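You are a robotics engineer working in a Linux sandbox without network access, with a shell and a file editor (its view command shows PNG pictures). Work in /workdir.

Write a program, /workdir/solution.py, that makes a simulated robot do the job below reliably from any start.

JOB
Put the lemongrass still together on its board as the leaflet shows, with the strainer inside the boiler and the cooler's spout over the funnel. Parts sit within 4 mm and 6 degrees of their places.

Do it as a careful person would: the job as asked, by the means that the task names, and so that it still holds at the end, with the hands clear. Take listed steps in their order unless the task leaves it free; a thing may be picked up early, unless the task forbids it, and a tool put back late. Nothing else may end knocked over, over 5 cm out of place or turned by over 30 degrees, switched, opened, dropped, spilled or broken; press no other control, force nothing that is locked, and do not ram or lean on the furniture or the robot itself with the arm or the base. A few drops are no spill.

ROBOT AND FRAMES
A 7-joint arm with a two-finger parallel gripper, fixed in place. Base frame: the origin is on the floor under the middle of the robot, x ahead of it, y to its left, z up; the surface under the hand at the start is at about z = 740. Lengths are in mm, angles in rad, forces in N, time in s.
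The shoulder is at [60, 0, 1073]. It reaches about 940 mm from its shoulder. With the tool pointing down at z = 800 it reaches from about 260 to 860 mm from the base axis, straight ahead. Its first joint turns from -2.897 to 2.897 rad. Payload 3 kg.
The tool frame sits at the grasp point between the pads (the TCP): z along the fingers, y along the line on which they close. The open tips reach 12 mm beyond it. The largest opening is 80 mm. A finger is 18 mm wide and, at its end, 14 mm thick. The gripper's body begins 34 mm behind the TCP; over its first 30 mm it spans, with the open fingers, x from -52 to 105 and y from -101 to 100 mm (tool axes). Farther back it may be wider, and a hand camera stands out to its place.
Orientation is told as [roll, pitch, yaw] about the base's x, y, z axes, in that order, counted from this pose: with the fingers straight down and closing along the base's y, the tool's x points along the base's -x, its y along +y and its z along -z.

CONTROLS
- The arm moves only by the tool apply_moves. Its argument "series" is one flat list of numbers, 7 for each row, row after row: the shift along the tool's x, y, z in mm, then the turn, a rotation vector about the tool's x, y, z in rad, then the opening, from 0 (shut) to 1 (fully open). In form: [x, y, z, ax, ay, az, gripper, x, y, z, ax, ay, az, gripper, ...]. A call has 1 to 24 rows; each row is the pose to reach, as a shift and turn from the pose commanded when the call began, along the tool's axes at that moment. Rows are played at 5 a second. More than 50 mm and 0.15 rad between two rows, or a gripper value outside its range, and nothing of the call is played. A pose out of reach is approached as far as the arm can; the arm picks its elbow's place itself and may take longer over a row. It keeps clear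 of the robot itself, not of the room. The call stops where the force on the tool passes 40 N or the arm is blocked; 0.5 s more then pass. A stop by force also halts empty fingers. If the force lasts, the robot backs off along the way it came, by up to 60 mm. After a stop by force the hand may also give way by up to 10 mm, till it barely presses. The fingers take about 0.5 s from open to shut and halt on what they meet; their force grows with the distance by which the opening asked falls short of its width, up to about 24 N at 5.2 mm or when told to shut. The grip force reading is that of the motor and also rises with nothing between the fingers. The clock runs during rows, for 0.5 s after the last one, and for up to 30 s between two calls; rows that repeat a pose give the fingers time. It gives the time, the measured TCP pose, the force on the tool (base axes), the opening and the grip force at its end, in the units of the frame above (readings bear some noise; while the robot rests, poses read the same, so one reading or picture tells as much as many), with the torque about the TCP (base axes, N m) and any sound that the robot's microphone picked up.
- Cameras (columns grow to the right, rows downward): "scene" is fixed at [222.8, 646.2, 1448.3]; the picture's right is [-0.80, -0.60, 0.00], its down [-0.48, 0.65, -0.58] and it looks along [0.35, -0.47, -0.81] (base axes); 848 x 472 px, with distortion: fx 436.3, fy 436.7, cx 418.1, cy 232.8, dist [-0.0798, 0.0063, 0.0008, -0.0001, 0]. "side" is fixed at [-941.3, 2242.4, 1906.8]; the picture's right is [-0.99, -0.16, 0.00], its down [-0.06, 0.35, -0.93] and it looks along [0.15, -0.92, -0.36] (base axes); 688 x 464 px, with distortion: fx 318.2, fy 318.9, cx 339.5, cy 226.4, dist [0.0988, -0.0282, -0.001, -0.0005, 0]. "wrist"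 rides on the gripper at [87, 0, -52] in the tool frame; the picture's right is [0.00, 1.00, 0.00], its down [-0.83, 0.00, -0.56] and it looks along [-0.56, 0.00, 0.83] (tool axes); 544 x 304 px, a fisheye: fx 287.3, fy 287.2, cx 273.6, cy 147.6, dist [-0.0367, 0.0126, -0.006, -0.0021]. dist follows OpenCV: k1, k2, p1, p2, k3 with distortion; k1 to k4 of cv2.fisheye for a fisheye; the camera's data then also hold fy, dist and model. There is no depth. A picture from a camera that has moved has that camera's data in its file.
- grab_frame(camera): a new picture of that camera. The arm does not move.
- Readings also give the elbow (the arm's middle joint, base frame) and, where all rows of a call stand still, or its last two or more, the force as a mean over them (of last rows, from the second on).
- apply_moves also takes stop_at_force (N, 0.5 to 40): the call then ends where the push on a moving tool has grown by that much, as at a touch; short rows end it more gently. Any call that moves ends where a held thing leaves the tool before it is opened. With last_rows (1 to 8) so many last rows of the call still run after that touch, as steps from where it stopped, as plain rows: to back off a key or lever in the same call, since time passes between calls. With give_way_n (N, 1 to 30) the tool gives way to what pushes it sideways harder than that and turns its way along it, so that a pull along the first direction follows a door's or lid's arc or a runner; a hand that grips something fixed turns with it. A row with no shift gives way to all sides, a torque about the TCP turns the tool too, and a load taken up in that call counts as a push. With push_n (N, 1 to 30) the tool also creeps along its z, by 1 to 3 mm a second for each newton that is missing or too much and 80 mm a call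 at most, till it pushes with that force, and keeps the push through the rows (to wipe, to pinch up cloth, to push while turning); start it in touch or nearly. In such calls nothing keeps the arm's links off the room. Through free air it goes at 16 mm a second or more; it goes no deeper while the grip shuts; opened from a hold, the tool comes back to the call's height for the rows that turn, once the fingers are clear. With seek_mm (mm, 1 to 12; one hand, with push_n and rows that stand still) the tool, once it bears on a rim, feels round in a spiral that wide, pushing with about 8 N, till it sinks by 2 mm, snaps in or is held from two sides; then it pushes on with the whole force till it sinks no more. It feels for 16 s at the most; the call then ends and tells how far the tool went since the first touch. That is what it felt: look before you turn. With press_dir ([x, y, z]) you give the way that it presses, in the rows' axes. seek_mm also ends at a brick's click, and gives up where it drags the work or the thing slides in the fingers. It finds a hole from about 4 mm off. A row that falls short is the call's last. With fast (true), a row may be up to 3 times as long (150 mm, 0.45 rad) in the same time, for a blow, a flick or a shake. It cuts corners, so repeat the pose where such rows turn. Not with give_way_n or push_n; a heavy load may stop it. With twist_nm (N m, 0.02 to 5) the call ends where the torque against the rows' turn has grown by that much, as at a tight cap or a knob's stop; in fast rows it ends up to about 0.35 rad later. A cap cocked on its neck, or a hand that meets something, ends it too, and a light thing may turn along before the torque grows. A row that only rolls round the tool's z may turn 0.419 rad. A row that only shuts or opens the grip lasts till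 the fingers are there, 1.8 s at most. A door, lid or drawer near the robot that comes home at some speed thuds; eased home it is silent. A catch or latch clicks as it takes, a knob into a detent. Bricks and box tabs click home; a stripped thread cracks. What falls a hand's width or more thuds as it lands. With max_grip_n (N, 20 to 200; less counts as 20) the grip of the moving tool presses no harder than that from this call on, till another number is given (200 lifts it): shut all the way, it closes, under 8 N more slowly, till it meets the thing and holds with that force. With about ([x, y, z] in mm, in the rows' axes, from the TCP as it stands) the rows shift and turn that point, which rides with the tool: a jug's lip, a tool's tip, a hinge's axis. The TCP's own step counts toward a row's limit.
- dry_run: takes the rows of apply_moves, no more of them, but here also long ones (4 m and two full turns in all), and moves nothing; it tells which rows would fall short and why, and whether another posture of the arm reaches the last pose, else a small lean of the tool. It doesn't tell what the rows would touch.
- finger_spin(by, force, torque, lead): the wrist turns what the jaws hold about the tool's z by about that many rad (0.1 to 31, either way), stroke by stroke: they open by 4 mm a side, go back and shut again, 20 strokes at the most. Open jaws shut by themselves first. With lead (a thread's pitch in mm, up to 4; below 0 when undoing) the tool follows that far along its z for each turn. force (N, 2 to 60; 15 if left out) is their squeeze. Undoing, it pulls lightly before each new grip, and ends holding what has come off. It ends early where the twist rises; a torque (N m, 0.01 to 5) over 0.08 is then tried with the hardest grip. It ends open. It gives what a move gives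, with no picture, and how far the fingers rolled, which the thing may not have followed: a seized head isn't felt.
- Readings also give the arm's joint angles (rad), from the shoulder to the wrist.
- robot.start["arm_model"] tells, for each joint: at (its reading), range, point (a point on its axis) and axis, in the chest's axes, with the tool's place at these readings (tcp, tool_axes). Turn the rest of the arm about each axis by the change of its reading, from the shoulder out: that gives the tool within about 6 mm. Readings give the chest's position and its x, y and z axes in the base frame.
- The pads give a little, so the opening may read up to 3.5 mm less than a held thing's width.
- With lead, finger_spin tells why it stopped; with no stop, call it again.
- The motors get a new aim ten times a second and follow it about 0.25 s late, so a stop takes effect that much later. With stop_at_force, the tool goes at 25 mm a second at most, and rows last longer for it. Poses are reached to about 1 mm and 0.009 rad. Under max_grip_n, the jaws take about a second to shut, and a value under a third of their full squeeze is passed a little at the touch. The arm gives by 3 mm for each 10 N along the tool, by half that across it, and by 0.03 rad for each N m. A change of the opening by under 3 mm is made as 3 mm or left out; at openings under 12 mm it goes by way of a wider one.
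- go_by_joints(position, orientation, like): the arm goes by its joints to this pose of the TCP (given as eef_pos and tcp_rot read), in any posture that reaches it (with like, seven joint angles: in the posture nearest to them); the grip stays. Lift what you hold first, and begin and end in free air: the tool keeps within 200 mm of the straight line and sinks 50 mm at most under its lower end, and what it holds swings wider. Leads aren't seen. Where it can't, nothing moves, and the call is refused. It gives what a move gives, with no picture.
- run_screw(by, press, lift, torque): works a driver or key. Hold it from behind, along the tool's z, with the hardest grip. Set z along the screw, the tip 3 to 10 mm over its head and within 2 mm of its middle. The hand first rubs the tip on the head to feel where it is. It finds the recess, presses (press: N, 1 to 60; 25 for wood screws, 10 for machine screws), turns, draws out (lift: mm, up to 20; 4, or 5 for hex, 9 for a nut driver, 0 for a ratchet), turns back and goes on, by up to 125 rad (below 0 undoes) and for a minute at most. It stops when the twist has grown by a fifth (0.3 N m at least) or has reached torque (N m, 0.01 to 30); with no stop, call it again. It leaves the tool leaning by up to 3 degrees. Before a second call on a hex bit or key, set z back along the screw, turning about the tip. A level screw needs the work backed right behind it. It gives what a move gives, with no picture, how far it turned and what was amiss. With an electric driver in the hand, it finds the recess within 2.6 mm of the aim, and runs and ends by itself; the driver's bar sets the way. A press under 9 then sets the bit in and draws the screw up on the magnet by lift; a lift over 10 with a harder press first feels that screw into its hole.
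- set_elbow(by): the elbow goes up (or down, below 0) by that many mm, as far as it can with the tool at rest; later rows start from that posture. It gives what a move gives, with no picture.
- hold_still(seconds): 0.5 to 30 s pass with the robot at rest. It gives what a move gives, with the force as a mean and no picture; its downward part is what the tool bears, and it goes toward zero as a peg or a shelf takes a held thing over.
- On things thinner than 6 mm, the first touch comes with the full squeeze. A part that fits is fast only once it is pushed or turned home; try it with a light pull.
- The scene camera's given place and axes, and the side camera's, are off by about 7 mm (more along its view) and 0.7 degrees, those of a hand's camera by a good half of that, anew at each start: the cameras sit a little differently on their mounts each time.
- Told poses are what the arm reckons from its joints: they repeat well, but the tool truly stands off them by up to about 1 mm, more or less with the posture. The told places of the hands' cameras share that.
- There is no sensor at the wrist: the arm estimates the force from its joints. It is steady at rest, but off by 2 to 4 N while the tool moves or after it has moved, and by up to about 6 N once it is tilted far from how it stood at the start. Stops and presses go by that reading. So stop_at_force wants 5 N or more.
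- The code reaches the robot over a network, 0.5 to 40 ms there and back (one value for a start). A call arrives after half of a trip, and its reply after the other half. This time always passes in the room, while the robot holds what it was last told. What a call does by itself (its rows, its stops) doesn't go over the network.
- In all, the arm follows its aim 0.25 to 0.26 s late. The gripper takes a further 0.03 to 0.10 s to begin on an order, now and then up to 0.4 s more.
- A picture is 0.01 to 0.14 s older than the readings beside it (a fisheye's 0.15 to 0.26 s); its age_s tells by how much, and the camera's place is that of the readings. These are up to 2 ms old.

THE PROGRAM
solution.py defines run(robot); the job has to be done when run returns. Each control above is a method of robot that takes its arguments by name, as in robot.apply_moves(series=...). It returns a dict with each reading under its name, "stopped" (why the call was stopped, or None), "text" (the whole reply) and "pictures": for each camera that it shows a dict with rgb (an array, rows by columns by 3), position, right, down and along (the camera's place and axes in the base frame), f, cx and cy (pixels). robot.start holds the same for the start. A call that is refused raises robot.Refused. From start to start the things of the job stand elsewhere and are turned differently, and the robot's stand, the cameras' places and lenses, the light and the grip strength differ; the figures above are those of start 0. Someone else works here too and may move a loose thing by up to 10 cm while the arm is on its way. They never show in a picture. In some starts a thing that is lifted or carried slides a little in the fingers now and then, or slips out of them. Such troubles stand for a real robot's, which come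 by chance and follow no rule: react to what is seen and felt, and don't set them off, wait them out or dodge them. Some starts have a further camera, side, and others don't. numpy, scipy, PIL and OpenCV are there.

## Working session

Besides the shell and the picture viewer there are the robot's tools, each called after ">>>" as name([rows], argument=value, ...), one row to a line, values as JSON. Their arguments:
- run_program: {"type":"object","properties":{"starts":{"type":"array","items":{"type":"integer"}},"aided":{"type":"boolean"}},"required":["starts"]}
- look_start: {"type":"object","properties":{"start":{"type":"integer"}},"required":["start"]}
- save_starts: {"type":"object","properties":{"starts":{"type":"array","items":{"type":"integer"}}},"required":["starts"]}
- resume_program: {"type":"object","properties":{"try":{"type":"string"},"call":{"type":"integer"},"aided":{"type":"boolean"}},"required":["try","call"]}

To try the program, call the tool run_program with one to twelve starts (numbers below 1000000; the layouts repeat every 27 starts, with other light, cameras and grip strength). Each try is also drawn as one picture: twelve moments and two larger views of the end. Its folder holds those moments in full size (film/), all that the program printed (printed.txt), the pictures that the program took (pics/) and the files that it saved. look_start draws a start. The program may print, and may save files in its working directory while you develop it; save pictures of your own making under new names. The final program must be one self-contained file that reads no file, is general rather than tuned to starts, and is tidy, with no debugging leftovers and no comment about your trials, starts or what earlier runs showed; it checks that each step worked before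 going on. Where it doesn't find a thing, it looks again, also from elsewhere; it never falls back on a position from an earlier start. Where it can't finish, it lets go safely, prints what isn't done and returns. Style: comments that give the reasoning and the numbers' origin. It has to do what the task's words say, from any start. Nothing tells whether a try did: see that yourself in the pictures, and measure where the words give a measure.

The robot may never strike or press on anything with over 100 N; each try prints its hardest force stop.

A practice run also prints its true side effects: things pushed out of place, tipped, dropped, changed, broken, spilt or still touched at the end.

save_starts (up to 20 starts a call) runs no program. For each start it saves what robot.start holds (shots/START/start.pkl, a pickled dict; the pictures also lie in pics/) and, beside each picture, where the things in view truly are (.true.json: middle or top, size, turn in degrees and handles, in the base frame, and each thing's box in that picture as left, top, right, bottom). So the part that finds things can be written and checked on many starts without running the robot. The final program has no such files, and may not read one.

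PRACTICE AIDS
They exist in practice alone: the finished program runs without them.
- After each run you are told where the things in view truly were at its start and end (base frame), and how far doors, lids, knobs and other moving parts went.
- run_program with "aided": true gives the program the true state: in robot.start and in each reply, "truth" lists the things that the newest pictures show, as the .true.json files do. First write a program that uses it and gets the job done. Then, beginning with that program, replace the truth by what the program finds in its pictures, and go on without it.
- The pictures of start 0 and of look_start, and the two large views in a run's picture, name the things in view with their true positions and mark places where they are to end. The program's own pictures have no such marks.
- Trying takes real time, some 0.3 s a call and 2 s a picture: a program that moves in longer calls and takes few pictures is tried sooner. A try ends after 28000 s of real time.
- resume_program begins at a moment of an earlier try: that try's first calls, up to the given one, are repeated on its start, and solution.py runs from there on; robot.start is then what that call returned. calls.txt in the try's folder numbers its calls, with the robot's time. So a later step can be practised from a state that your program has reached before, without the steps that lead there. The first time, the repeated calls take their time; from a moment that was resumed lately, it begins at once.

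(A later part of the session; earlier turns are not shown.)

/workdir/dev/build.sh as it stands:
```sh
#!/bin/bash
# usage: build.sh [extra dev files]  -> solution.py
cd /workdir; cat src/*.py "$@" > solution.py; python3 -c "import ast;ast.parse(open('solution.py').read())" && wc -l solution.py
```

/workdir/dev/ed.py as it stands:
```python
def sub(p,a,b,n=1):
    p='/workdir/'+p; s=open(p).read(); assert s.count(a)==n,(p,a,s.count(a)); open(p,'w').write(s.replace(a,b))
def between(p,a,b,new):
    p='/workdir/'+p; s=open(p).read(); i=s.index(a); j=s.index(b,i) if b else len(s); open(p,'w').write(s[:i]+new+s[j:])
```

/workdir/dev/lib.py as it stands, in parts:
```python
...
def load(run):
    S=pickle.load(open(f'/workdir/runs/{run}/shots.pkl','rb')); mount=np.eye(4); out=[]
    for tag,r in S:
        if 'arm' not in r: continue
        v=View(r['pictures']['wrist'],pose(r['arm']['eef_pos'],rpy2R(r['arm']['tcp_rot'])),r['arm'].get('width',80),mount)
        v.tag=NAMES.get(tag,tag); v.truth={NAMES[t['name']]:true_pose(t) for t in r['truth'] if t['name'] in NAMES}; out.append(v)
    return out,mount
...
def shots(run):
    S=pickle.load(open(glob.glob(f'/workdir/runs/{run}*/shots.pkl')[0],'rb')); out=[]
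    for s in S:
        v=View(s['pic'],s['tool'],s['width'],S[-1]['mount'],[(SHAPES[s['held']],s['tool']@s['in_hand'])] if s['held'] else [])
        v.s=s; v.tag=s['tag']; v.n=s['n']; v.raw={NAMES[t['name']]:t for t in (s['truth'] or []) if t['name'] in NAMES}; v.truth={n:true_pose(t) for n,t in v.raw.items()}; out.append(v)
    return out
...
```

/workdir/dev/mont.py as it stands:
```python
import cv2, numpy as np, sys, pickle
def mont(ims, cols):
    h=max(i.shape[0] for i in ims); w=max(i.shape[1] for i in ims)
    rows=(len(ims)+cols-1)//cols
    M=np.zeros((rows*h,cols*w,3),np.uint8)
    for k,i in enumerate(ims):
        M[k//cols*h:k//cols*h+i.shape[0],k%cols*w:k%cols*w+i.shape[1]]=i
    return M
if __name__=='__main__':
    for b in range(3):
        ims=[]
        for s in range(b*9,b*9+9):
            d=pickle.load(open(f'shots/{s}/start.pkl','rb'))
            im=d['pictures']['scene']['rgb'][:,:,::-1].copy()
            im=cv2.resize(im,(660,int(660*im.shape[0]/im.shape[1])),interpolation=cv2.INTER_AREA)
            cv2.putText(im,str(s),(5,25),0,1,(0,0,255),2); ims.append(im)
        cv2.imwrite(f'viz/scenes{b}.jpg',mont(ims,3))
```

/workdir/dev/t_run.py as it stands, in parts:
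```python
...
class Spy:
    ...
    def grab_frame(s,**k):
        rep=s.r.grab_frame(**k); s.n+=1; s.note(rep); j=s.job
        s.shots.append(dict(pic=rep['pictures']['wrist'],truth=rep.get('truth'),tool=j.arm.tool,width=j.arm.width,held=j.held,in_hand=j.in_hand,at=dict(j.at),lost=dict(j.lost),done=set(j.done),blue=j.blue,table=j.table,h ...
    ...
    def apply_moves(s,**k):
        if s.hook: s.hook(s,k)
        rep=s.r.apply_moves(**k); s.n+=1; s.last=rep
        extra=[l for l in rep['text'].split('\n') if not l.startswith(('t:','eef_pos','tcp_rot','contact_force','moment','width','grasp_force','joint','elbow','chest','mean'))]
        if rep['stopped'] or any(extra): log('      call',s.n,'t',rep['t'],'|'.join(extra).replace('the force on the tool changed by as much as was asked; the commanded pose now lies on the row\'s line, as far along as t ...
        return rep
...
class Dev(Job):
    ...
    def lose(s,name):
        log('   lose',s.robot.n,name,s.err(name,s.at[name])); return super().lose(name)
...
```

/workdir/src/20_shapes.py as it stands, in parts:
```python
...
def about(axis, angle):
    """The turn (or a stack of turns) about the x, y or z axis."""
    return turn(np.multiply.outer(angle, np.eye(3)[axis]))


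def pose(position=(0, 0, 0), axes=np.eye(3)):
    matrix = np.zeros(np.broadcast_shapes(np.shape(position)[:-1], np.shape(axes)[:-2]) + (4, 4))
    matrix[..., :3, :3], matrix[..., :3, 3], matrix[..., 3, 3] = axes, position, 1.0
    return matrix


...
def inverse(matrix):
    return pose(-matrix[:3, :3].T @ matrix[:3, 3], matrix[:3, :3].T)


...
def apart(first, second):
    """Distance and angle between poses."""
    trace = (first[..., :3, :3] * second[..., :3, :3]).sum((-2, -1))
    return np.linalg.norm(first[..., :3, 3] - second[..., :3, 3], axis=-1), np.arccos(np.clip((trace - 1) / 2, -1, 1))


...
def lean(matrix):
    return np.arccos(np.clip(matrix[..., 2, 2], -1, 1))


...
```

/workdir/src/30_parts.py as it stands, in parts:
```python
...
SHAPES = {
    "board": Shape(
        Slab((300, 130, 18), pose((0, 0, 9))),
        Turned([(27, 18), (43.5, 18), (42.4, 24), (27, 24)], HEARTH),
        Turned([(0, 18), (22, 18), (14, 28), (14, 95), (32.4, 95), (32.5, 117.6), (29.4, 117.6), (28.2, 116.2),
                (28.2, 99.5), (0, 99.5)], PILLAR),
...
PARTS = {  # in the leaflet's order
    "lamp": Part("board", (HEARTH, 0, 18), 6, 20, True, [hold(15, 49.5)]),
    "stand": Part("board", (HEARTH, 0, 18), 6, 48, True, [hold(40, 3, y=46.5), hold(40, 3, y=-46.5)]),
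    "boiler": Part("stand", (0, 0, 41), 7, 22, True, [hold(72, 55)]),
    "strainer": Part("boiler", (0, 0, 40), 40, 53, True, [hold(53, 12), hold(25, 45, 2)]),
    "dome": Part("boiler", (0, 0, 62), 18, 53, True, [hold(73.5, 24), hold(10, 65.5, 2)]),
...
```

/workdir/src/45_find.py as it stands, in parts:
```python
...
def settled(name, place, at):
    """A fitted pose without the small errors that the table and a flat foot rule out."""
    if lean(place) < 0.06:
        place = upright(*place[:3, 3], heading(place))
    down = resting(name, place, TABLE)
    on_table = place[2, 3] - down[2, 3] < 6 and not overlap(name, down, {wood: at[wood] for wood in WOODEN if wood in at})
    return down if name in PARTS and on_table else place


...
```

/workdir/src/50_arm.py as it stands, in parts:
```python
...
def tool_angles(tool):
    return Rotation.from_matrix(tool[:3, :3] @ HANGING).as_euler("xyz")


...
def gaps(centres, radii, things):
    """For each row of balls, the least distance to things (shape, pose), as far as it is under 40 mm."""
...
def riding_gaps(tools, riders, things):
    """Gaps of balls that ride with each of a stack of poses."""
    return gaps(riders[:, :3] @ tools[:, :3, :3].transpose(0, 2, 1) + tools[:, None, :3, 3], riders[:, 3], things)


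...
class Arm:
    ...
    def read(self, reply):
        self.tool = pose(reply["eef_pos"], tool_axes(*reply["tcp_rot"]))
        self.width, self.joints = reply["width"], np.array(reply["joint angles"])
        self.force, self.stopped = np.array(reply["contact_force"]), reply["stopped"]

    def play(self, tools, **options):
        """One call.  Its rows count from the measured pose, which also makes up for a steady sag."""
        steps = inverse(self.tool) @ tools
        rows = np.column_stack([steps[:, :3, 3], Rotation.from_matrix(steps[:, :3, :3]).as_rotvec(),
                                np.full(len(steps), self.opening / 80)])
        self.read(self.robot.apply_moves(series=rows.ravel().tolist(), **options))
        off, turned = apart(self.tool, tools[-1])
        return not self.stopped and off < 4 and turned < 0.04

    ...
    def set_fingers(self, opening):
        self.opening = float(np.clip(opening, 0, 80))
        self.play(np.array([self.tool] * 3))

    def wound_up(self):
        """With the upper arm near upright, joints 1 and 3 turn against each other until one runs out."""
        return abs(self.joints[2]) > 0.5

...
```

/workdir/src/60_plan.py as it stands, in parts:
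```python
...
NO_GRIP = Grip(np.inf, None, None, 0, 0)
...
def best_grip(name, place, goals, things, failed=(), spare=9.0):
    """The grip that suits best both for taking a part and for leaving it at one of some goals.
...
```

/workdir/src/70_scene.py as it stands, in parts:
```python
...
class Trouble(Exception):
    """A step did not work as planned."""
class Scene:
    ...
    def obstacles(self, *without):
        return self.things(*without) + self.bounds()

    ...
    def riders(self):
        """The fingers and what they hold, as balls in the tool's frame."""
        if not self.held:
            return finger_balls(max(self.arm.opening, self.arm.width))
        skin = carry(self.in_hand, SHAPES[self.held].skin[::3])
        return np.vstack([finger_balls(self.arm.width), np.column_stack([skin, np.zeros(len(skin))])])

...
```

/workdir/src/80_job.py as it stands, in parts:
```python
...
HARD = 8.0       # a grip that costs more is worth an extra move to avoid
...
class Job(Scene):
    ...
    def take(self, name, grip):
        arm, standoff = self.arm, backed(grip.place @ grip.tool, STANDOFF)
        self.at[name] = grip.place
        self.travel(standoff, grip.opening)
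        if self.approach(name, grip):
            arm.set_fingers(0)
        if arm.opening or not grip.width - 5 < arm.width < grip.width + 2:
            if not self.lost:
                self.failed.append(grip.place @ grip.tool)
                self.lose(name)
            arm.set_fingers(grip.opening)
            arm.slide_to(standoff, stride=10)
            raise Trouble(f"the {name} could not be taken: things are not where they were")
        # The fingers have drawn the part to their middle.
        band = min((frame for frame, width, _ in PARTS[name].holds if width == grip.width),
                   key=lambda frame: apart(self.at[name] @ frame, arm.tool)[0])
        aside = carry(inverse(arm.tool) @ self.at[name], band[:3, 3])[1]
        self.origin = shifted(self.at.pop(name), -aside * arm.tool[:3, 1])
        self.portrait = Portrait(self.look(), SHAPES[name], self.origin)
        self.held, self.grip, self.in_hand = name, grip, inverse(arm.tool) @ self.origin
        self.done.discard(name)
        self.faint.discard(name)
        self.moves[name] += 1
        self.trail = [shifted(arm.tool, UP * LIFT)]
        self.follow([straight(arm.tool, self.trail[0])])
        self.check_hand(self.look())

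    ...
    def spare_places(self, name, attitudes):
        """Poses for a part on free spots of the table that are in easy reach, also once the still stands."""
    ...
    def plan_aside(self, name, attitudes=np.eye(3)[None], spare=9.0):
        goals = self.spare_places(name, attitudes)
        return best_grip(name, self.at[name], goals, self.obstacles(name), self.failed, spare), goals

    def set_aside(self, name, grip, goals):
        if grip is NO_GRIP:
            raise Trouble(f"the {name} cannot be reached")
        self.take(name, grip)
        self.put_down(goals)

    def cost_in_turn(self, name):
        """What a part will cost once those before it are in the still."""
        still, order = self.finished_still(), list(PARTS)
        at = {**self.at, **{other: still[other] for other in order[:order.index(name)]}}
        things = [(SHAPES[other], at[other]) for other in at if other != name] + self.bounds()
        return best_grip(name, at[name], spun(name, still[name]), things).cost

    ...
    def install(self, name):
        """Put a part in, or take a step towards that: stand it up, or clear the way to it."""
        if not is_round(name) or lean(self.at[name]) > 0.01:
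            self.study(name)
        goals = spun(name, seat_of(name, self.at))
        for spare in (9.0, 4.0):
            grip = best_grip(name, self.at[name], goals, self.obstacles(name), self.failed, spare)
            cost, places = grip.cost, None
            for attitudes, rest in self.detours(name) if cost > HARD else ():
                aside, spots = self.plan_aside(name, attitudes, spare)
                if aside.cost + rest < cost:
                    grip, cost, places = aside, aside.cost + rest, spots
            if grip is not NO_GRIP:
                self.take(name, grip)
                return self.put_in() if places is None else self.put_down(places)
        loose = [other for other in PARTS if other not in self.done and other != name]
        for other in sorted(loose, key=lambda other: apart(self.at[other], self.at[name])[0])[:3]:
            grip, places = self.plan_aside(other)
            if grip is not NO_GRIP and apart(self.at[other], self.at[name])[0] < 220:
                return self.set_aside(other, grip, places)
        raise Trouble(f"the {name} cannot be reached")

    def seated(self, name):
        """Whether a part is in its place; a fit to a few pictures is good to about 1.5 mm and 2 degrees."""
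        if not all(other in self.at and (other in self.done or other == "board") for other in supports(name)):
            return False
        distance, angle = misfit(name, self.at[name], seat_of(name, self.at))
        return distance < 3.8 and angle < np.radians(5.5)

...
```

```bash
cd /workdir/dev; cat > t_h12.py <<'E'
from lib import *
import time, resource
S=pickle.load(open('/workdir/runs/015_start12/shots.pkl','rb'))
s=[x for x in S if x['tag']!='survey'][0]
class R: start=dict(eef_pos=[400,0,1000],tcp_rot=[0,0,0],width=80,contact_force=[0,0,0],stopped=None,**{'joint angles':[0]*7})
j=Job(R); j.at=dict(s['at']); j.table=s['table']; j.half=s['half']; j.arm.tool=s['tool']
print(j.at.keys())
j.at['cooler']=j.at['cooler']@pose(axes=about(2,np.radians(-62)))
for n in list(PARTS)[1:]:
    t=time.time(); c=j.cost_in_turn(n); print(n,'%.1f'%c,'%.1fs'%(time.time()-t),resource.getrusage(0).ru_maxrss//1000)
    if c>HARD:
        t=time.time(); g,goals=j.plan_aside(n); print('   aside %.1f'%g.cost,'%.1fs'%(time.time()-t),resource.getrusage(0).ru_maxrss//1000)
E
timeout 500 python3 t_h12.py; ls -la /workdir/runs/016_start12 /workdir/runs/017_start12 /workdir/runs/018_start12 | head -40
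```

```text
dict_keys(['board', 'leaflet', 'block', 'boiler', 'dome', 'stand', 'cooler', 'strainer', 'lamp', 'bottle', 'funnel', 'thermometer', 'pipe'])
stand 1.8 0.2s 280
boiler 1.6 0.1s 280
strainer 2.7 0.2s 280
dome 1.4 0.1s 280
bottle 3.7 0.6s 284
funnel 1.7 0.1s 284
cooler 1.3 3.3s 681
pipe 1.2 4.5s 1454
thermometer inf 0.7s 1454
   aside 0.6 0.2s 1454
/workdir/runs/016_start12:
total 1384
drwxr-xr-x  4 agent agent    4096 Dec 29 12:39 .
drwxr-xr-x 52 agent agent    4096 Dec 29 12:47 ..
-rw-r--r--  1 agent agent    8275 Jan  1  1970 calls.txt
drwxr-xr-x  2 agent agent    4096 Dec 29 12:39 film
-rw-r--r--  1 agent agent 1378668 Jan  1  1970 film.png
drwxr-xr-x  2 agent agent    4096 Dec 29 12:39 pics
-rw-r--r--  1 agent agent     622 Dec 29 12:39 printed.txt
-rw-r--r--  1 agent agent     478 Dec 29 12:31 solution.py

/workdir/runs/017_start12:
total 892
drwxr-xr-x  4 agent agent   4096 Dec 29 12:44 .
drwxr-xr-x 52 agent agent   4096 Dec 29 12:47 ..
-rw-r--r--  1 agent agent   8708 Jan  1  1970 calls.txt
drwxr-xr-x  2 agent agent   4096 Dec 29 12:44 film
-rw-r--r--  1 agent agent 874261 Jan  1  1970 film.png
drwxr-xr-x  2 agent agent   4096 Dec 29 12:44 pics
-rw-r--r--  1 agent agent    299 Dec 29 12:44 printed.txt
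-rw-r--r--  1 agent agent    562 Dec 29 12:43 solution.py

/workdir/runs/018_start12:
total 1584
drwxr-xr-x  4 agent agent    4096 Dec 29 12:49 .
drwxr-xr-x 52 agent agent    4096 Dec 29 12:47 ..
-rw-r--r--  1 agent agent     809 Jan  1  1970 calls.txt
drwxr-xr-x  2 agent agent    4096 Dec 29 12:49 film
-rw-r--r--  1 agent agent 1500278 Jan  1  1970 film.png
-rw-r--r--  1 agent agent     354 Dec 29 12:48 log.txt
drwxr-xr-x  2 agent agent    4096 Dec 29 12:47 pics
-rw-r--r--  1 agent agent       0 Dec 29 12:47 printed.txt
-rw-r--r--  1 agent agent   91475 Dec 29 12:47 solution.py
```

```bash
cd /workdir/runs/018_start24; grep -v "stops so far" log.txt | grep -n "" | sed -n '10,75p' | cut -c1-190
```

```text
10:      call 57 t 140.8 stopped in row 9: force F [-1.6, -1.2, 2.7] w 48.0
11:   lower 0.4
12:   locate 61 lamp True 0.88 moved (0.0 -0.1 0.0) err (-0.4 1.0 0.1) tilt 0/0
13:   rel (-85.0 0.1 18.0) yaw 159
14:stand call 61 t 144.8 cost 1.6 lean 0 pitch 0 width 3
15:   locate 63 stand True 0.47 moved (-0.3 0.3 0.0) err (0.6 0.1 -0.4) tilt 0/0
16:   locate 65 stand False 0.03 moved (0.0 0.0 0.0) err (-25.4 52.1 -0.4) tilt 0/0
17:   lose 65 stand err (-25.4 52.1 -0.4) tilt 0/0
18:TROUBLE 67 the stand could not be taken: things are not where they were (253.3 611.0 857.4)
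19:      unwind 70 (0.6 -0.6 0.6 2.4 0.3 1.2 -0.3) (1.0 -0.5 0.2 2.4 0.1 1.2 -0.1) None
20:   locate 92 board True 0.64 moved (0.8 -0.9 0.0) err (0.6 0.6 0.1) yaw -0.3 tilt 0/0
21:   examine 92 lamp True 0.71 misfit 0.1 0.0 err (0.4 0.2 0.1) tilt 0/0
22:      unwind 101 (0.5 -0.6 -0.5 2.4 -0.3 1.2 0.3) (-0.0 -0.5 -0.0 2.4 -0.0 1.2 0.0) None
23:      unwind 114 (0.8 -0.6 0.5 2.4 0.3 1.2 -0.3) (1.3 -0.5 0.1 2.4 0.1 1.2 -0.0) None
24:   seek 125 stand 0.71 err (0.3 1.1 48.2) tilt 180/0
25:      unwind 133 (0.7 -0.6 0.5 2.4 0.3 1.2 -0.3) (1.1 -0.5 0.1 2.4 0.1 1.2 -0.1) None
26:      unwind 141 (0.5 -0.6 0.5 2.4 0.3 1.2 -0.3) (0.9 -0.5 0.2 2.4 0.1 1.2 -0.1) None
27:   study 145 stand 0.62 err (0.3 1.1 48.1) tilt 180/0
28:strainer call 145 t 344.8 cost 1.1 lean 0 pitch 0 width 12
29:   locate 149 strainer True 0.56 moved (0.0 0.5 -0.0) err (0.6 0.6 0.1) tilt 0/0
30:   locate 151 strainer True 0.56 moved (0.1 -0.1 0.0) err (0.7 0.5 0.1) tilt 0/0
31:   hand 157  0.79 slid (0.1 -0.1 -0.1) (-0.1 -0.1 -0.0) err (1.2 0.5 -0.3) tilt 0/0 w 12.1
32:   aside
33:   hand 159  0.77 slid (-0.1 0.2 0.4) (-0.0 0.0 -0.0) err (0.9 0.2 -0.1) tilt 0/0 w 12.1
34:      call 162 t 373.1 stopped in row 9: force F [-0.5, -0.7, 3.5] w 11.7
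35:   lower -0.2
36:   locate 166 strainer True 0.55 moved (-0.0 1.2 0.0) err (1.0 0.7 0.0) tilt 0/0
37:   rel (365.2 -239.6 0.0) yaw -10
38:      unwind 168 (1.8 -0.6 -0.5 2.4 -0.3 1.2 0.2) (1.4 -0.5 -0.2 2.4 -0.1 1.2 0.1) None
39:   study 179 stand 0.71 err (0.1 1.3 48.1) tilt 180/0
40:strainer call 179 t 409.7 cost 1.1 lean 0 pitch 0 width 12
41:   locate 183 strainer True 0.57 moved (-0.0 0.2 0.0) err (1.0 0.9 0.0) tilt 0/0
42:   locate 185 strainer True 0.58 moved (-0.0 -0.3 0.0) err (1.0 0.6 0.0) tilt 0/0
43:   hand 191  0.71 slid (-0.1 0.1 0.2) (-0.0 -0.2 -0.0) err (0.7 -0.0 -0.4) tilt 0/0 w 11.7
44:   aside
45:   hand 193  0.67 slid (-0.2 0.2 -0.5) (-0.0 -0.1 -0.0) err (0.6 0.5 -0.2) tilt 0/0 w 11.7
46:      call 196 t 438.6 stopped in row 11: force F [1.1, 0.7, 6.0] w 11.7
47:   lower 0.4
48:   locate 200 strainer True 0.59 moved (0.4 0.8 0.0) err (1.1 1.0 0.0) tilt 0/0
49:   rel (450.9 -213.3 0.0) yaw -9
50:   study 210 stand 0.65 err (0.2 1.2 48.1) tilt 180/0
51:strainer call 210 t 466.9 cost 1.1 lean 0 pitch 0 width 12
52:   locate 214 strainer True 0.61 moved (-0.2 -0.0 0.0) err (0.9 1.0 0.0) tilt 0/0
53:   locate 216 strainer True 0.62 moved (-0.4 -0.1 0.0) err (0.5 0.9 0.0) tilt 0/0
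54:   lose 219 strainer err (0.5 0.9 0.0) tilt 0/0
55:TROUBLE 221 the strainer could not be taken: things are not where they were (219.7 708.7 876.0)
56:      unwind 228 (0.9 -0.7 -0.8 2.4 -0.5 1.3 0.4) (0.2 -0.5 -0.2 2.4 -0.1 1.2 0.1) None
57:   locate 247 board True 0.64 moved (0.1 -0.1 0.0) err (0.7 0.5 0.1) yaw -0.3 tilt 0/0
58:   examine 247 lamp True 0.65 misfit 0.1 0.0 err (0.6 0.2 0.1) tilt 0/0
59:   seek 259 strainer 0.71 err (0.7 1.5 0.0) tilt 0/0
60:      unwind 262 (0.8 -0.6 0.5 2.4 0.3 1.2 -0.2) (1.2 -0.5 0.1 2.4 0.0 1.2 -0.0) None
61:      unwind 270 (0.5 -0.6 0.6 2.4 0.3 1.2 -0.3) (1.0 -0.5 0.2 2.4 0.1 1.2 -0.1) None
62:   study 274 stand 0.72 err (0.3 1.3 48.1) tilt 180/0
63:strainer call 274 t 627.1 cost 1.1 lean 0 pitch 0 width 12
64:   locate 276 strainer True 0.54 moved (-0.6 -0.8 -0.0) err (0.1 0.7 -0.0) tilt 0/0
65:   locate 278 strainer True 0.54 moved (-0.6 -0.6 -0.0) err (-0.4 0.0 -0.0) tilt 0/0
66:   hand 284  0.87 slid (0.0 -0.0 0.4) (0.0 -0.1 -0.0) err (0.3 0.0 -0.6) tilt 0/0 w 11.7
67:   aside
68:   hand 286  0.90 slid (-0.1 -0.2 -0.2) (-0.0 -0.0 -0.0) err (0.1 0.2 0.2) tilt 0/0 w 11.7
69:   lower -0.1
70:   locate 293 strainer True 0.59 moved (0.1 0.7 -0.0) err (0.0 0.2 -0.0) tilt 0/0
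71:   rel (457.9 -190.3 0.0) yaw -8
72:      unwind 300 (1.9 -0.6 -0.6 2.4 -0.4 1.3 0.3) (1.4 -0.5 -0.2 2.4 -0.1 1.2 0.1) None
73:   study 307 stand 0.72 err (0.3 1.0 48.2) tilt 180/0
74:strainer call 307 t 687.7 cost 1.1 lean 0 pitch 0 width 12
75:   locate 309 strainer True 0.58 moved (0.2 0.1 -0.0) err (0.3 0.3 -0.0) tilt 0/0
```

```bash
cd /workdir/runs/018_start24; grep -n "call 21[5-9]\|call 22[0-2]" log.txt | cut -c1-260 | head; sed -n '215,222p' calls.txt; cat printed.txt | head -5; cd /workdir/dev; cat > t_x.py <<'E'
from lib import *
S=pickle.load(open('/workdir/runs/018_start24/shots.pkl','rb'))
for s in S:
    if 208<=s['n']<=224:
        print(s['n'],s['tool'][:3,3].round(1),np.degrees(tool_angles(s['tool'])).round(0),s['width'],[ (t['centre'],t['tilt']) for t in s['truth'] if 'strainer' in t['name']], s['at'].get('strainer',np.eye(4))[:3,3].round(1))
print(S[-1]['table'].round(2),S[-1]['half'])
for n,p in S[60]['at'].items(): print(n,p[:3,3].round(0))
E
python3 t_x.py
```

```text
54:      call 219 t 485.7 stops so far: 1, the hardest at 40 N|stopped in row 1: the force on the tool passed its limit at 40 N (the readings are from after F [0.5, 0.2, 3.7] w 16.8
56:      call 220 t 487.0 stops so far: 1, the hardest at 40 N F [0.4, 0.2, 3.6] w 30.0
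57:      call 221 t 489.6 stops so far: 1, the hardest at 40 N F [-1.3, 0.5, 2.7] w 30.0
59:      call 222 t 490.7 stops so far: 1, the hardest at 40 N F [0.8, 0.2, 2.2] w 30.0
215 482.0 s apply_moves
216 482.0 s grab_frame
217 483.4 s apply_moves
218 484.9 s apply_moves
219 485.7 s apply_moves
220 487.0 s apply_moves
221 489.6 s apply_moves
222 490.7 s apply_moves
1 2
210 [272.4 545.  886.3] [   0.    0. -100.] 79.6 [([219.0, 708.0, 771.0], 0)] [220.1 709.  740. ]
214 [219.6 708.6 875.5] [-0.  0. 30.] 29.6 [([219.0, 708.0, 771.0], 0)] [220.1 709.  740. ]
216 [220.5 709.  855.5] [-0. -0. 30.] 29.6 [([219.0, 708.0, 771.0], 0)] [219.9 709.  740. ]
[[ 7.100e-01  7.100e-01  0.000e+00  6.850e+02]
 [-7.100e-01  7.100e-01  0.000e+00  4.625e+02]
 [ 0.000e+00  0.000e+00  1.000e+00  7.400e+02]
 [ 0.000e+00  0.000e+00  0.000e+00  1.000e+00]] [602.80853271 355.32113647]
board [518. 309. 740.]
leaflet [883. 554. 740.]
block [838. 202. 740.]
boiler [566. 535. 740.]
dome [482. 713. 740.]
cooler [785.  12. 740.]
bottle [664. 135. 740.]
funnel [646. 393. 740.]
thermometer [752. 306. 740.]
pipe [770. 420. 740.]
lamp [592. 268. 758.]
stand [267. 515. 788.]
strainer [308. 692. 740.]
```

```bash
cd /workdir; cp solution.py /tmp/keep.py; cat > solution.py <<'E'
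def run(robot):
    s=robot.start; print(s['eef_pos'],s['contact_force'],s['width'])
    r=robot.grab_frame(camera='wrist')
    r=robot.hold_still(seconds=0.5); print(r['eef_pos'],r['contact_force'],r['width'])
    for w in (26,22,19,16,13,0):
        r=robot.apply_moves(series=[0,0,0,0,0,0,w/80]*3); print(w,r['eef_pos'],r['contact_force'],r['width'],r['stopped'])
E
```

```text
(no output)
```

>>> resume_program(try="018_start24", call=218, aided=true)

```text
start 24: the program ran to its end; ended at 493 s after 8 calls; force stops 0; side effects: still basket is still touched; picture: runs/019_start24/film.png
truly, at the start (base frame, mm): still board middle [517.0, 308.0, 799.0], turned 152.0 degrees; spirit lamp middle [430.0, 593.0, 758.0], turned -66.0 degrees; black pot stand middle [241.0, 566.0, 764.0], turned 150.0 degrees; copper boiler middle [566.0, 535.0, 780.0], turned -147.0 degrees; lemongrass strainer middle [356.0, 667.0, 771.0], turned 142.0 degrees; copper dome middle [481.0, 712.0, 781.0], turned -88.0 degrees; amber bottle middle [663.0, 135.0, 769.0], turned -54.0 degrees; small funnel middle [646.0, 393.0, 758.0], turned -16.0 degrees; copper cooler middle [804.0, 27.0, 791.0], turned 37.0 degrees; copper pipe middle [770.0, 420.0, 769.0], turned -17.0 degrees; thermometer middle [751.0, 306.0, 756.0], turned -71.0 degrees
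truly, at the end (base frame, mm): still board middle [517.0, 308.0, 799.0], turned 152.0 degrees; spirit lamp middle [592.0, 268.0, 776.0], turned -49.0 degrees; black pot stand middle [267.0, 514.0, 764.0], turned 151.0 degrees; copper boiler middle [566.0, 535.0, 780.0], turned -147.0 degrees; lemongrass strainer middle [219.0, 708.0, 771.0], turned 143.0 degrees; copper dome middle [481.0, 712.0, 781.0], turned -88.0 degrees; amber bottle middle [663.0, 135.0, 769.0], turned -54.0 degrees; small funnel middle [646.0, 393.0, 758.0], turned -16.0 degrees; copper cooler middle [804.0, 27.0, 791.0], turned 37.0 degrees; copper pipe middle [770.0, 420.0, 769.0], turned -17.0 degrees; thermometer middle [751.0, 306.0, 756.0], turned -71.0 degrees
[219.1, 708.6, 795.9] [-1.1, -1.0, 4.1] 29.6
[219.1, 708.5, 796.0] [-1.2, -1.0, 4.2] 29.6
26 [219.1, 708.5, 796.0] [-1.2, -1.0, 4.2] 25.7 None
22 [219.1, 708.5, 796.0] [-1.2, -0.9, 4.2] 21.4 None
19 [219.1, 708.5, 796.0] [-1.2, -1.0, 4.3] 18.7 None
16 [219.1, 708.5, 796.0] [-1.2, -1.0, 4.2] 15.6 None
13 [219.1, 708.5, 796.0] [-1.2, -1.0, 4.2] 12.5 None
0 [219.1, 708.5, 796.1] [-1.4, -1.3, 4.6] 12.1 None
```

```bash
cd /workdir; cat > solution.py <<'E'
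def run(robot):
    r=robot.apply_moves(series=[0,0,0,0,0,0,0]*3); print(r['eef_pos'],r['contact_force'],r['width'],r['text'][:400])
    r=robot.grab_frame(camera='wrist')
    r=robot.apply_moves(series=[0,0,0,0,0,0,0]*3); print(r['eef_pos'],r['contact_force'],r['width'],r['stopped'])
E
```

```text
(no output)
```

>>> resume_program(try="018_start24", call=218)

```text
start 24: the program ran to its end; ended at 487 s after 3 calls; force stops 1, the hardest at 40 N; side effects: still basket is still touched; picture: runs/020_start24/film.png
truly, at the start (base frame, mm): still board middle [517.0, 308.0, 799.0], turned 152.0 degrees; spirit lamp middle [430.0, 593.0, 758.0], turned -66.0 degrees; black pot stand middle [241.0, 566.0, 764.0], turned 150.0 degrees; copper boiler middle [566.0, 535.0, 780.0], turned -147.0 degrees; lemongrass strainer middle [356.0, 667.0, 771.0], turned 142.0 degrees; copper dome middle [481.0, 712.0, 781.0], turned -88.0 degrees; amber bottle middle [663.0, 135.0, 769.0], turned -54.0 degrees; small funnel middle [646.0, 393.0, 758.0], turned -16.0 degrees; copper cooler middle [804.0, 27.0, 791.0], turned 37.0 degrees; copper pipe middle [770.0, 420.0, 769.0], turned -17.0 degrees; thermometer middle [751.0, 306.0, 756.0], turned -71.0 degrees
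truly, at the end (base frame, mm): still board middle [517.0, 308.0, 799.0], turned 152.0 degrees; spirit lamp middle [592.0, 268.0, 776.0], turned -49.0 degrees; black pot stand middle [267.0, 514.0, 764.0], turned 151.0 degrees; copper boiler middle [566.0, 535.0, 780.0], turned -147.0 degrees; lemongrass strainer middle [219.0, 708.0, 771.0], turned 143.0 degrees; copper dome middle [481.0, 712.0, 781.0], turned -88.0 degrees; amber bottle middle [663.0, 135.0, 769.0], turned -54.0 degrees; small funnel middle [646.0, 393.0, 758.0], turned -16.0 degrees; copper cooler middle [804.0, 27.0, 791.0], turned 37.0 degrees; copper pipe middle [770.0, 420.0, 769.0], turned -17.0 degrees; thermometer middle [751.0, 306.0, 756.0], turned -71.0 degrees
[219.1, 708.5, 796.0] [0.5, 0.2, 3.7] 16.8 t: 485.7
eef_pos: [219.1, 708.5, 796.0]
tcp_rot: [0.0, 0.002, 0.522]
contact_force: [0.5, 0.2, 3.7]
mean force: [-1.17, -1.8, 5.91]
moment: [-0.15, 0.01, 0.15]
width: 16.8
grasp_force: 3.7
joint angles: [1.644, 0.958, -0.387, 1.393, 0.415, 0.873, 0.614]
elbow: [68.9, 303.9, 1191.9]
joints allow a turn about the tool's z of: [1.571, -4.712]
chest position: [0.0, 0.2, 1072.9]
chest axes: [[1.0, 0.0,
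[219.0, 708.5, 796.1] [-0.6, -0.4, 3.0] 11.7 None
```

```bash
cd /workdir; cat > solution.py <<'E'
def run(robot):
    s=[]
    for w in (26,22,18,14,10,0,0,0): s+=[0,0,0,0,0,0,w/80]
    r=robot.apply_moves(series=s); print(r['t'],r['eef_pos'],r['contact_force'],r['width'],r['stopped'])
E
```

```text
(no output)
```

>>> resume_program(try="018_start24", call=218)

```text
start 24: the program ran to its end; ended at 487 s after 1 calls; force stops 0; side effects: still basket is still touched; picture: runs/021_start24/film.png
truly, at the start (base frame, mm): still board middle [517.0, 308.0, 799.0], turned 152.0 degrees; spirit lamp middle [430.0, 593.0, 758.0], turned -66.0 degrees; black pot stand middle [241.0, 566.0, 764.0], turned 150.0 degrees; copper boiler middle [566.0, 535.0, 780.0], turned -147.0 degrees; lemongrass strainer middle [356.0, 667.0, 771.0], turned 142.0 degrees; copper dome middle [481.0, 712.0, 781.0], turned -88.0 degrees; amber bottle middle [663.0, 135.0, 769.0], turned -54.0 degrees; small funnel middle [646.0, 393.0, 758.0], turned -16.0 degrees; copper cooler middle [804.0, 27.0, 791.0], turned 37.0 degrees; copper pipe middle [770.0, 420.0, 769.0], turned -17.0 degrees; thermometer middle [751.0, 306.0, 756.0], turned -71.0 degrees
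truly, at the end (base frame, mm): still board middle [517.0, 308.0, 799.0], turned 152.0 degrees; spirit lamp middle [592.0, 268.0, 776.0], turned -49.0 degrees; black pot stand middle [267.0, 514.0, 764.0], turned 151.0 degrees; copper boiler middle [566.0, 535.0, 780.0], turned -147.0 degrees; lemongrass strainer middle [219.0, 708.0, 771.0], turned 143.0 degrees; copper dome middle [481.0, 712.0, 781.0], turned -88.0 degrees; amber bottle middle [663.0, 135.0, 769.0], turned -54.0 degrees; small funnel middle [646.0, 393.0, 758.0], turned -16.0 degrees; copper cooler middle [804.0, 27.0, 791.0], turned 37.0 degrees; copper pipe middle [770.0, 420.0, 769.0], turned -17.0 degrees; thermometer middle [751.0, 306.0, 756.0], turned -71.0 degrees
487.0 [219.1, 708.4, 796.0] [-1.0, -0.6, 3.2] 12.1 None
```

```bash
cd /workdir/dev; cat > e1.py <<'E'
from ed import *
sub('src/50_arm.py','''    """Gaps of balls that ride with each of a stack of poses."""
    return gaps(riders[:, :3] @ tools[:, :3, :3].transpose(0, 2, 1) + tools[:, None, :3, 3], riders[:, 3], things)
''','''    """Gaps of balls that ride with each of a stack of poses; a few hundred at a time, to spare memory."""
    return np.concatenate([gaps(riders[:, :3] @ some[:, :3, :3].transpose(0, 2, 1) + some[:, None, :3, 3], riders[:, 3], things)
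                           for some in np.array_split(tools, len(tools) // 300 + 1)])
''')
sub('src/50_arm.py','''    def play(self, tools, **options):
        """One call.  Its rows count from the measured pose, which also makes up for a steady sag."""
        steps = inverse(self.tool) @ tools
        rows = np.column_stack([steps[:, :3, 3], Rotation.from_matrix(steps[:, :3, :3]).as_rotvec(),
                                np.full(len(steps), self.opening / 80)])
''','''    def play(self, tools, openings=None, **options):
        """One call.  Its rows count from the measured pose, which also makes up for a steady sag."""
        steps = inverse(self.tool) @ tools
        openings = np.full(len(steps), self.opening) if openings is None else openings
        rows = np.column_stack([steps[:, :3, 3], Rotation.from_matrix(steps[:, :3, :3]).as_rotvec(), openings / 80])
''')
sub('src/50_arm.py','''    def wound_up(self):''','''    def shut_on(self, width):
        """Close in steps of 4 mm, since at full speed the finger that arrives first strikes a blow."""
        openings = np.append(np.arange(self.opening - 4, width - 4, -4).clip(0), [0, 0, 0])
        self.opening = 0.0
        self.play(np.array([self.tool] * len(openings)), openings)

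    def wound_up(self):''')
sub('src/80_job.py','''            arm.set_fingers(0)
        if arm.opening or''','''            arm.shut_on(grip.width)
        if arm.opening or''')
sub('src/45_find.py','''    if lean(place) < 0.06:
        place = upright''','''    if name == "stand" and lean(place) > 2:  # a ring fits as well upside down, and is too squat to land so
        place = place @ pose(2 * SHAPES[name].middle, about(0, np.pi))
    if lean(place) < 0.06:
        place = upright''')
between('src/80_job.py','''        loose = [other for other in PARTS if other not in self.done and other != name]''','''    def seated(''','''        self.clear_way(name)

    def clear_way(self, name):
        """Set aside the nearest of the loose parts without which a part could be taken."""
        loose = sorted(set(PARTS) - self.done - {name}, key=lambda other: apart(self.at[other], self.at[name])[0])
        places = self.spare_places(name, about(1, np.array([0, 1, -1]) * lean(self.at[name])))
        for gone in [[other] for other in loose[:4]] + [loose[:4]]:
            if best_grip(name, self.at[name], places, self.obstacles(name, *gone), spare=4.0) is not NO_GRIP:
                for other in gone:
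                    grip, spots = self.plan_aside(other)
                    if grip is not NO_GRIP and self.moves[other] < 3:
                        return self.set_aside(other, grip, spots)
        self.lose(name)  # a closer look may show that it lies otherwise
        raise Trouble(f"the {name} cannot be reached")

''')
sub('dev/t_run.py',"'elbow','chest','mean'))]","'elbow','chest','mean','stops so far'))]")
E
python3 e1.py; cat ed.py; sed -n '/def install/,/def seated/p' ../src/80_job.py; timeout 500 python3 t_h12.py
```

```text
def sub(p,a,b,n=1):
    p='/workdir/'+p; s=open(p).read(); assert s.count(a)==n,(p,a,s.count(a)); open(p,'w').write(s.replace(a,b))
def between(p,a,b,new):
    p='/workdir/'+p; s=open(p).read(); i=s.index(a); j=s.index(b,i) if b else len(s); open(p,'w').write(s[:i]+new+s[j:])
    def install(self, name):
        """Put a part in, or take a step towards that: stand it up, or clear the way to it."""
        if not is_round(name) or lean(self.at[name]) > 0.01:
            self.study(name)
        goals = spun(name, seat_of(name, self.at))
        for spare in (9.0, 4.0):
            grip = best_grip(name, self.at[name], goals, self.obstacles(name), self.failed, spare)
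            cost, places = grip.cost, None
            for attitudes, rest in self.detours(name) if cost > HARD else ():
                aside, spots = self.plan_aside(name, attitudes, spare)
                if aside.cost + rest < cost:
                    grip, cost, places = aside, aside.cost + rest, spots
            if grip is not NO_GRIP:
                self.take(name, grip)
                return self.put_in() if places is None else self.put_down(places)
        self.clear_way(name)

    def clear_way(self, name):
        """Set aside the nearest of the loose parts without which a part could be taken."""
        loose = sorted(set(PARTS) - self.done - {name}, key=lambda other: apart(self.at[other], self.at[name])[0])
        places = self.spare_places(name, about(1, np.array([0, 1, -1]) * lean(self.at[name])))
        for gone in [[other] for other in loose[:4]] + [loose[:4]]:
            if best_grip(name, self.at[name], places, self.obstacles(name, *gone), spare=4.0) is not NO_GRIP:
                for other in gone:
                    grip, spots = self.plan_aside(other)
                    if grip is not NO_GRIP and self.moves[other] < 3:
                        return self.set_aside(other, grip, spots)
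        self.lose(name)  # a closer look may show that it lies otherwise
        raise Trouble(f"the {name} cannot be reached")

    def seated(self, name):
dict_keys(['board', 'leaflet', 'block', 'boiler', 'dome', 'stand', 'cooler', 'strainer', 'lamp', 'bottle', 'funnel', 'thermometer', 'pipe'])
stand 1.8 0.2s 280
boiler 1.6 0.1s 280
strainer 2.7 0.2s 280
dome 1.4 0.1s 280
bottle 3.7 0.6s 285
funnel 1.7 0.1s 285
cooler 1.3 4.0s 308
pipe 1.2 4.7s 348
thermometer inf 1.1s 348
   aside 0.6 0.2s 348
```

```bash
cd /workdir; dev/build.sh dev/t_run.py; python3 -c "import ast;ast.parse(open('solution.py').read())"
```

```text
1735 solution.py
```

>>> run_program(starts=[0,3,7,9,11,12,13,14], aided=true)

```text
start 0: the program ran to its end; ended at 607 s after 313 calls; force stops 0; side effects: none; picture: runs/022_start0/film.png
truly, at the start (base frame, mm): still board middle [653.0, 249.0, 799.0], turned -31.0 degrees; spirit lamp middle [590.0, 92.0, 758.0], turned 11.0 degrees; black pot stand middle [267.0, 380.0, 764.0], turned 24.0 degrees; copper boiler middle [446.0, 410.0, 780.0], turned -34.0 degrees; lemongrass strainer middle [561.0, 537.0, 771.0], turned 27.0 degrees; copper dome middle [349.0, 515.0, 781.0], turned 166.0 degrees; amber bottle middle [409.0, 167.0, 769.0], turned 70.0 degrees; small funnel middle [789.0, -179.0, 758.0], turned -13.0 degrees; copper cooler middle [639.0, -4.0, 791.0], turned -168.0 degrees; copper pipe middle [851.0, 59.0, 773.0], turned -40.0 degrees; thermometer middle [921.0, 107.0, 756.0], turned -102.0 degrees
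truly, at the end (base frame, mm): still board middle [653.0, 249.0, 799.0], turned -31.0 degrees; spirit lamp middle [579.0, 293.0, 776.0], turned 11.0 degrees; black pot stand middle [581.0, 293.0, 782.0], turned 24.0 degrees; copper boiler middle [580.0, 295.0, 839.0], turned -34.0 degrees; lemongrass strainer middle [581.0, 294.0, 870.0], turned 27.0 degrees; copper dome middle [581.0, 295.0, 902.0], turned 165.0 degrees; amber bottle middle [749.0, 192.0, 787.0], turned 10.0 degrees; small funnel middle [749.0, 193.0, 819.0], turned -164.0 degrees; copper cooler middle [707.0, 217.0, 891.0], turned -32.0 degrees; copper pipe middle [634.0, 261.0, 958.0], turned -32.0 degrees; thermometer middle [599.0, 284.0, 991.0], turned -133.0 degrees
10 0

start 3: the program ran to its end; ended at 581 s after 305 calls; force stops 0; side effects: none; picture: runs/022_start3/film.png
truly, at the start (base frame, mm): still board middle [436.0, 387.0, 799.0], turned 137.0 degrees; spirit lamp middle [631.0, 418.0, 758.0], turned 84.0 degrees; black pot stand middle [188.0, 476.0, 764.0], turned 137.0 degrees; copper boiler middle [333.0, 274.0, 780.0], turned 47.0 degrees; lemongrass strainer middle [402.0, 648.0, 771.0], turned 34.0 degrees; copper dome middle [311.0, 687.0, 781.0], turned -40.0 degrees; amber bottle middle [578.0, 50.0, 769.0], turned 75.0 degrees; small funnel middle [400.0, 191.0, 758.0], turned -125.0 degrees; copper cooler middle [711.0, -39.0, 791.0], turned -107.0 degrees; copper pipe middle [646.0, 242.0, 769.0], turned -129.0 degrees; thermometer middle [561.0, 136.0, 756.0], turned -112.0 degrees; drilled block middle [767.0, 131.0, 748.0], turned -45.0 degrees
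truly, at the end (base frame, mm): still board middle [436.0, 387.0, 799.0], turned 137.0 degrees; spirit lamp middle [497.0, 330.0, 776.0], turned 145.0 degrees; black pot stand middle [497.0, 329.0, 782.0], turned 109.0 degrees; copper boiler middle [496.0, 329.0, 839.0], turned 48.0 degrees; lemongrass strainer middle [496.0, 328.0, 870.0], turned 32.0 degrees; copper dome middle [496.0, 329.0, 902.0], turned -39.0 degrees; amber bottle middle [353.0, 464.0, 787.0], turned -59.0 degrees; small funnel middle [353.0, 464.0, 819.0], turned -48.0 degrees; copper cooler middle [389.0, 431.0, 891.0], turned 136.0 degrees; copper pipe middle [450.0, 372.0, 958.0], turned 136.0 degrees; thermometer middle [479.0, 344.0, 991.0], turned -110.0 degrees
10 0

start 7: the program ran to its end; ended at 818 s after 387 calls; force stops 0; side effects: none; picture: runs/022_start7/film.png
truly, at the start (base frame, mm): still board middle [527.0, 422.0, 799.0], turned -132.0 degrees; spirit lamp middle [343.0, 723.0, 758.0], turned 90.0 degrees; black pot stand middle [134.0, 690.0, 764.0], turned -152.0 degrees; copper boiler middle [289.0, 454.0, 780.0], turned -44.0 degrees; lemongrass strainer middle [310.0, 601.0, 771.0], turned -100.0 degrees; copper dome middle [458.0, 765.0, 781.0], turned -28.0 degrees; amber bottle middle [360.0, 287.0, 769.0], turned 119.0 degrees; small funnel middle [583.0, 228.0, 758.0], turned 82.0 degrees; copper cooler middle [672.0, 84.0, 791.0], turned -72.0 degrees; copper pipe middle [735.0, 365.0, 769.0], turned 170.0 degrees; thermometer middle [643.0, 279.0, 756.0], turned -155.0 degrees
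truly, at the end (base frame, mm): still board middle [527.0, 422.0, 799.0], turned -132.0 degrees; spirit lamp middle [584.0, 485.0, 776.0], turned 63.0 degrees; black pot stand middle [584.0, 484.0, 782.0], turned 167.0 degrees; copper boiler middle [583.0, 483.0, 839.0], turned -41.0 degrees; lemongrass strainer middle [584.0, 483.0, 870.0], turned -97.0 degrees; copper dome middle [584.0, 483.0, 902.0], turned -86.0 degrees; amber bottle middle [451.0, 338.0, 787.0], turned 17.0 degrees; small funnel middle [452.0, 338.0, 819.0], turned 70.0 degrees; copper cooler middle [484.0, 374.0, 891.0], turned -131.0 degrees; copper pipe middle [541.0, 437.0, 958.0], turned -133.0 degrees; thermometer middle [568.0, 467.0, 991.0], turned -153.0 degrees
10 2

start 9: the program ran to its end; ended at 363 s after 187 calls; force stops 0; side effects: none; picture: runs/022_start9/film.png
truly, at the start (base frame, mm): still board middle [496.0, 194.0, 799.0], turned 149.0 degrees; spirit lamp middle [301.0, 302.0, 758.0], turned -83.0 degrees; black pot stand middle [136.0, 532.0, 764.0], turned -9.0 degrees; copper boiler middle [353.0, 473.0, 780.0], turned -47.0 degrees; lemongrass strainer middle [204.0, 337.0, 771.0], turned -30.0 degrees; copper dome middle [565.0, 360.0, 781.0], turned -40.0 degrees; amber bottle middle [610.0, 5.0, 769.0], turned -14.0 degrees; small funnel middle [558.0, -56.0, 758.0], turned 170.0 degrees; copper cooler middle [659.0, -98.0, 791.0], turned -121.0 degrees; copper pipe middle [673.0, 255.0, 769.0], turned -18.0 degrees; thermometer middle [820.0, 22.0, 760.0], turned -49.0 degrees
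truly, at the end (base frame, mm): still board middle [496.0, 194.0, 799.0], turned 149.0 degrees; black pot stand middle [567.0, 150.0, 782.0], turned -9.0 degrees; copper boiler middle [567.0, 150.0, 839.0], turned -48.0 degrees; copper dome middle [568.0, 151.0, 902.0], turned -41.0 degrees; amber bottle middle [398.0, 252.0, 787.0], turned -144.0 degrees; small funnel middle [558.0, -56.0, 758.0], turned 170.0 degrees; copper cooler middle [659.0, -98.0, 791.0], turned -121.0 degrees; copper pipe middle [673.0, 255.0, 769.0], turned -18.0 degrees; thermometer middle [820.0, 22.0, 760.0], turned -49.0 degrees
crash
6 8

start 11: the program ran to its end; ended at 681 s after 333 calls; force stops 0; side effects: none; picture: runs/022_start11/film.png
truly, at the start (base frame, mm): still board middle [648.0, 270.0, 799.0], turned -45.0 degrees; spirit lamp middle [310.0, 322.0, 758.0], turned -92.0 degrees; black pot stand middle [188.0, 383.0, 764.0], turned 101.0 degrees; copper boiler middle [370.0, 438.0, 780.0], turned -18.0 degrees; lemongrass strainer middle [495.0, 520.0, 771.0], turned -54.0 degrees; copper dome middle [273.0, 645.0, 781.0], turned 95.0 degrees; amber bottle middle [481.0, 286.0, 769.0], turned 127.0 degrees; small funnel middle [628.0, 111.0, 758.0], turned 74.0 degrees; copper cooler middle [544.0, 59.0, 791.0], turned -18.0 degrees; copper pipe middle [763.0, -31.0, 769.0], turned -50.0 degrees; thermometer middle [785.0, -185.0, 756.0], turned -80.0 degrees
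truly, at the end (base frame, mm): still board middle [648.0, 270.0, 799.0], turned -45.0 degrees; black pot stand middle [588.0, 329.0, 782.0], turned 102.0 degrees; copper boiler middle [588.0, 328.0, 839.0], turned -15.0 degrees; lemongrass strainer middle [587.0, 328.0, 870.0], turned -55.0 degrees; copper dome middle [587.0, 329.0, 902.0], turned 95.0 degrees; amber bottle middle [727.0, 191.0, 787.0], turned -118.0 degrees; small funnel middle [726.0, 191.0, 819.0], turned 136.0 degrees; copper cooler middle [693.0, 225.0, 891.0], turned -44.0 degrees; copper pipe middle [632.0, 285.0, 958.0], turned -45.0 degrees; thermometer middle [602.0, 314.0, 991.0], turned -79.0 degrees
10 1

start 12: the program ran to its end; ended at 882 s after 424 calls; force stops 0; side effects: none; picture: runs/022_start12/film.png
truly, at the start (base frame, mm): still board middle [506.0, 315.0, 799.0], turned -43.0 degrees; spirit lamp middle [525.0, 546.0, 758.0], turned 43.0 degrees; black pot stand middle [210.0, 452.0, 764.0], turned 178.0 degrees; copper boiler middle [367.0, 496.0, 780.0], turned -49.0 degrees; lemongrass strainer middle [309.0, 329.0, 771.0], turned -163.0 degrees; copper dome middle [346.0, 717.0, 781.0], turned 108.0 degrees; amber bottle middle [436.0, 149.0, 769.0], turned -177.0 degrees; small funnel middle [601.0, 377.0, 758.0], turned -24.0 degrees; copper cooler middle [385.0, 243.0, 791.0], turned 135.0 degrees; copper pipe middle [652.0, 30.0, 769.0], turned -173.0 degrees; thermometer middle [656.0, 432.0, 756.0], turned 107.0 degrees; drilled block middle [732.0, 166.0, 748.0], turned -45.0 degrees
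truly, at the end (base frame, mm): still board middle [506.0, 315.0, 799.0], turned -43.0 degrees; spirit lamp middle [444.0, 374.0, 776.0], turned 0.0 degrees; black pot stand middle [445.0, 374.0, 782.0], turned 172.0 degrees; copper boiler middle [446.0, 374.0, 839.0], turned -47.0 degrees; lemongrass strainer middle [446.0, 375.0, 870.0], turned -161.0 degrees; copper dome middle [447.0, 374.0, 902.0], turned 110.0 degrees; amber bottle middle [589.0, 238.0, 787.0], turned -161.0 degrees; small funnel middle [588.0, 238.0, 819.0], turned -68.0 degrees; copper cooler middle [554.0, 271.0, 891.0], turned -43.0 degrees; copper pipe middle [492.0, 331.0, 958.0], turned -44.0 degrees; thermometer middle [463.0, 359.0, 991.0], turned 108.0 degrees
10 2

start 13: the program ran to its end; ended at 726 s after 350 calls; force stops 0; side effects: none; picture: runs/022_start13/film.png
truly, at the start (base frame, mm): still board middle [559.0, 276.0, 799.0], turned -45.0 degrees; spirit lamp middle [507.0, 93.0, 758.0], turned -100.0 degrees; black pot stand middle [284.0, 344.0, 764.0], turned 97.0 degrees; copper boiler middle [443.0, 493.0, 780.0], turned -46.0 degrees; lemongrass strainer middle [228.0, 457.0, 771.0], turned 92.0 degrees; copper dome middle [348.0, 625.0, 781.0], turned 152.0 degrees; amber bottle middle [605.0, 79.0, 769.0], turned 23.0 degrees; small funnel middle [689.0, 301.0, 758.0], turned 148.0 degrees; copper cooler middle [683.0, -39.0, 791.0], turned -58.0 degrees; copper pipe middle [719.0, 24.0, 769.0], turned 136.0 degrees; thermometer middle [763.0, 222.0, 756.0], turned 86.0 degrees
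truly, at the end (base frame, mm): still board middle [559.0, 276.0, 799.0], turned -45.0 degrees; spirit lamp middle [499.0, 336.0, 776.0], turned -145.0 degrees; black pot stand middle [498.0, 337.0, 782.0], turned 112.0 degrees; copper boiler middle [497.0, 338.0, 839.0], turned -45.0 degrees; lemongrass strainer middle [497.0, 339.0, 870.0], turned 91.0 degrees; copper dome middle [499.0, 338.0, 902.0], turned 153.0 degrees; amber bottle middle [639.0, 196.0, 787.0], turned 23.0 degrees; small funnel middle [639.0, 197.0, 819.0], turned 43.0 degrees; copper cooler middle [604.0, 231.0, 892.0], turned -45.0 degrees; copper pipe middle [544.0, 293.0, 958.0], turned -46.0 degrees; thermometer middle [515.0, 323.0, 991.0], turned 101.0 degrees
10 1

start 14: the program ran to its end; ended at 592 s after 303 calls; force stops 0; side effects: none; picture: runs/022_start14/film.png
truly, at the start (base frame, mm): still board middle [494.0, 315.0, 799.0], turned 139.0 degrees; spirit lamp middle [383.0, 226.0, 758.0], turned -51.0 degrees; black pot stand middle [73.0, 589.0, 764.0], turned 129.0 degrees; copper boiler middle [232.0, 445.0, 780.0], turned -52.0 degrees; lemongrass strainer middle [419.0, 623.0, 771.0], turned -161.0 degrees; copper dome middle [283.0, 654.0, 781.0], turned 124.0 degrees; amber bottle middle [662.0, -19.0, 769.0], turned -174.0 degrees; small funnel middle [465.0, 143.0, 758.0], turned -12.0 degrees; copper cooler middle [586.0, 68.0, 791.0], turned 41.0 degrees; copper pipe middle [699.0, 360.0, 769.0], turned 153.0 degrees; thermometer middle [838.0, 223.0, 756.0], turned -115.0 degrees
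truly, at the end (base frame, mm): still board middle [494.0, 315.0, 799.0], turned 139.0 degrees; black pot stand middle [558.0, 259.0, 782.0], turned 104.0 degrees; copper boiler middle [559.0, 260.0, 839.0], turned -47.0 degrees; copper dome middle [559.0, 261.0, 902.0], turned 128.0 degrees; amber bottle middle [409.0, 389.0, 787.0], turned 24.0 degrees; small funnel middle [410.0, 390.0, 819.0], turned -52.0 degrees; copper cooler middle [446.0, 357.0, 891.0], turned 138.0 degrees; copper pipe middle [511.0, 301.0, 958.0], turned 140.0 degrees; thermometer middle [542.0, 274.0, 991.0], turned -111.0 degrees
10 0
```

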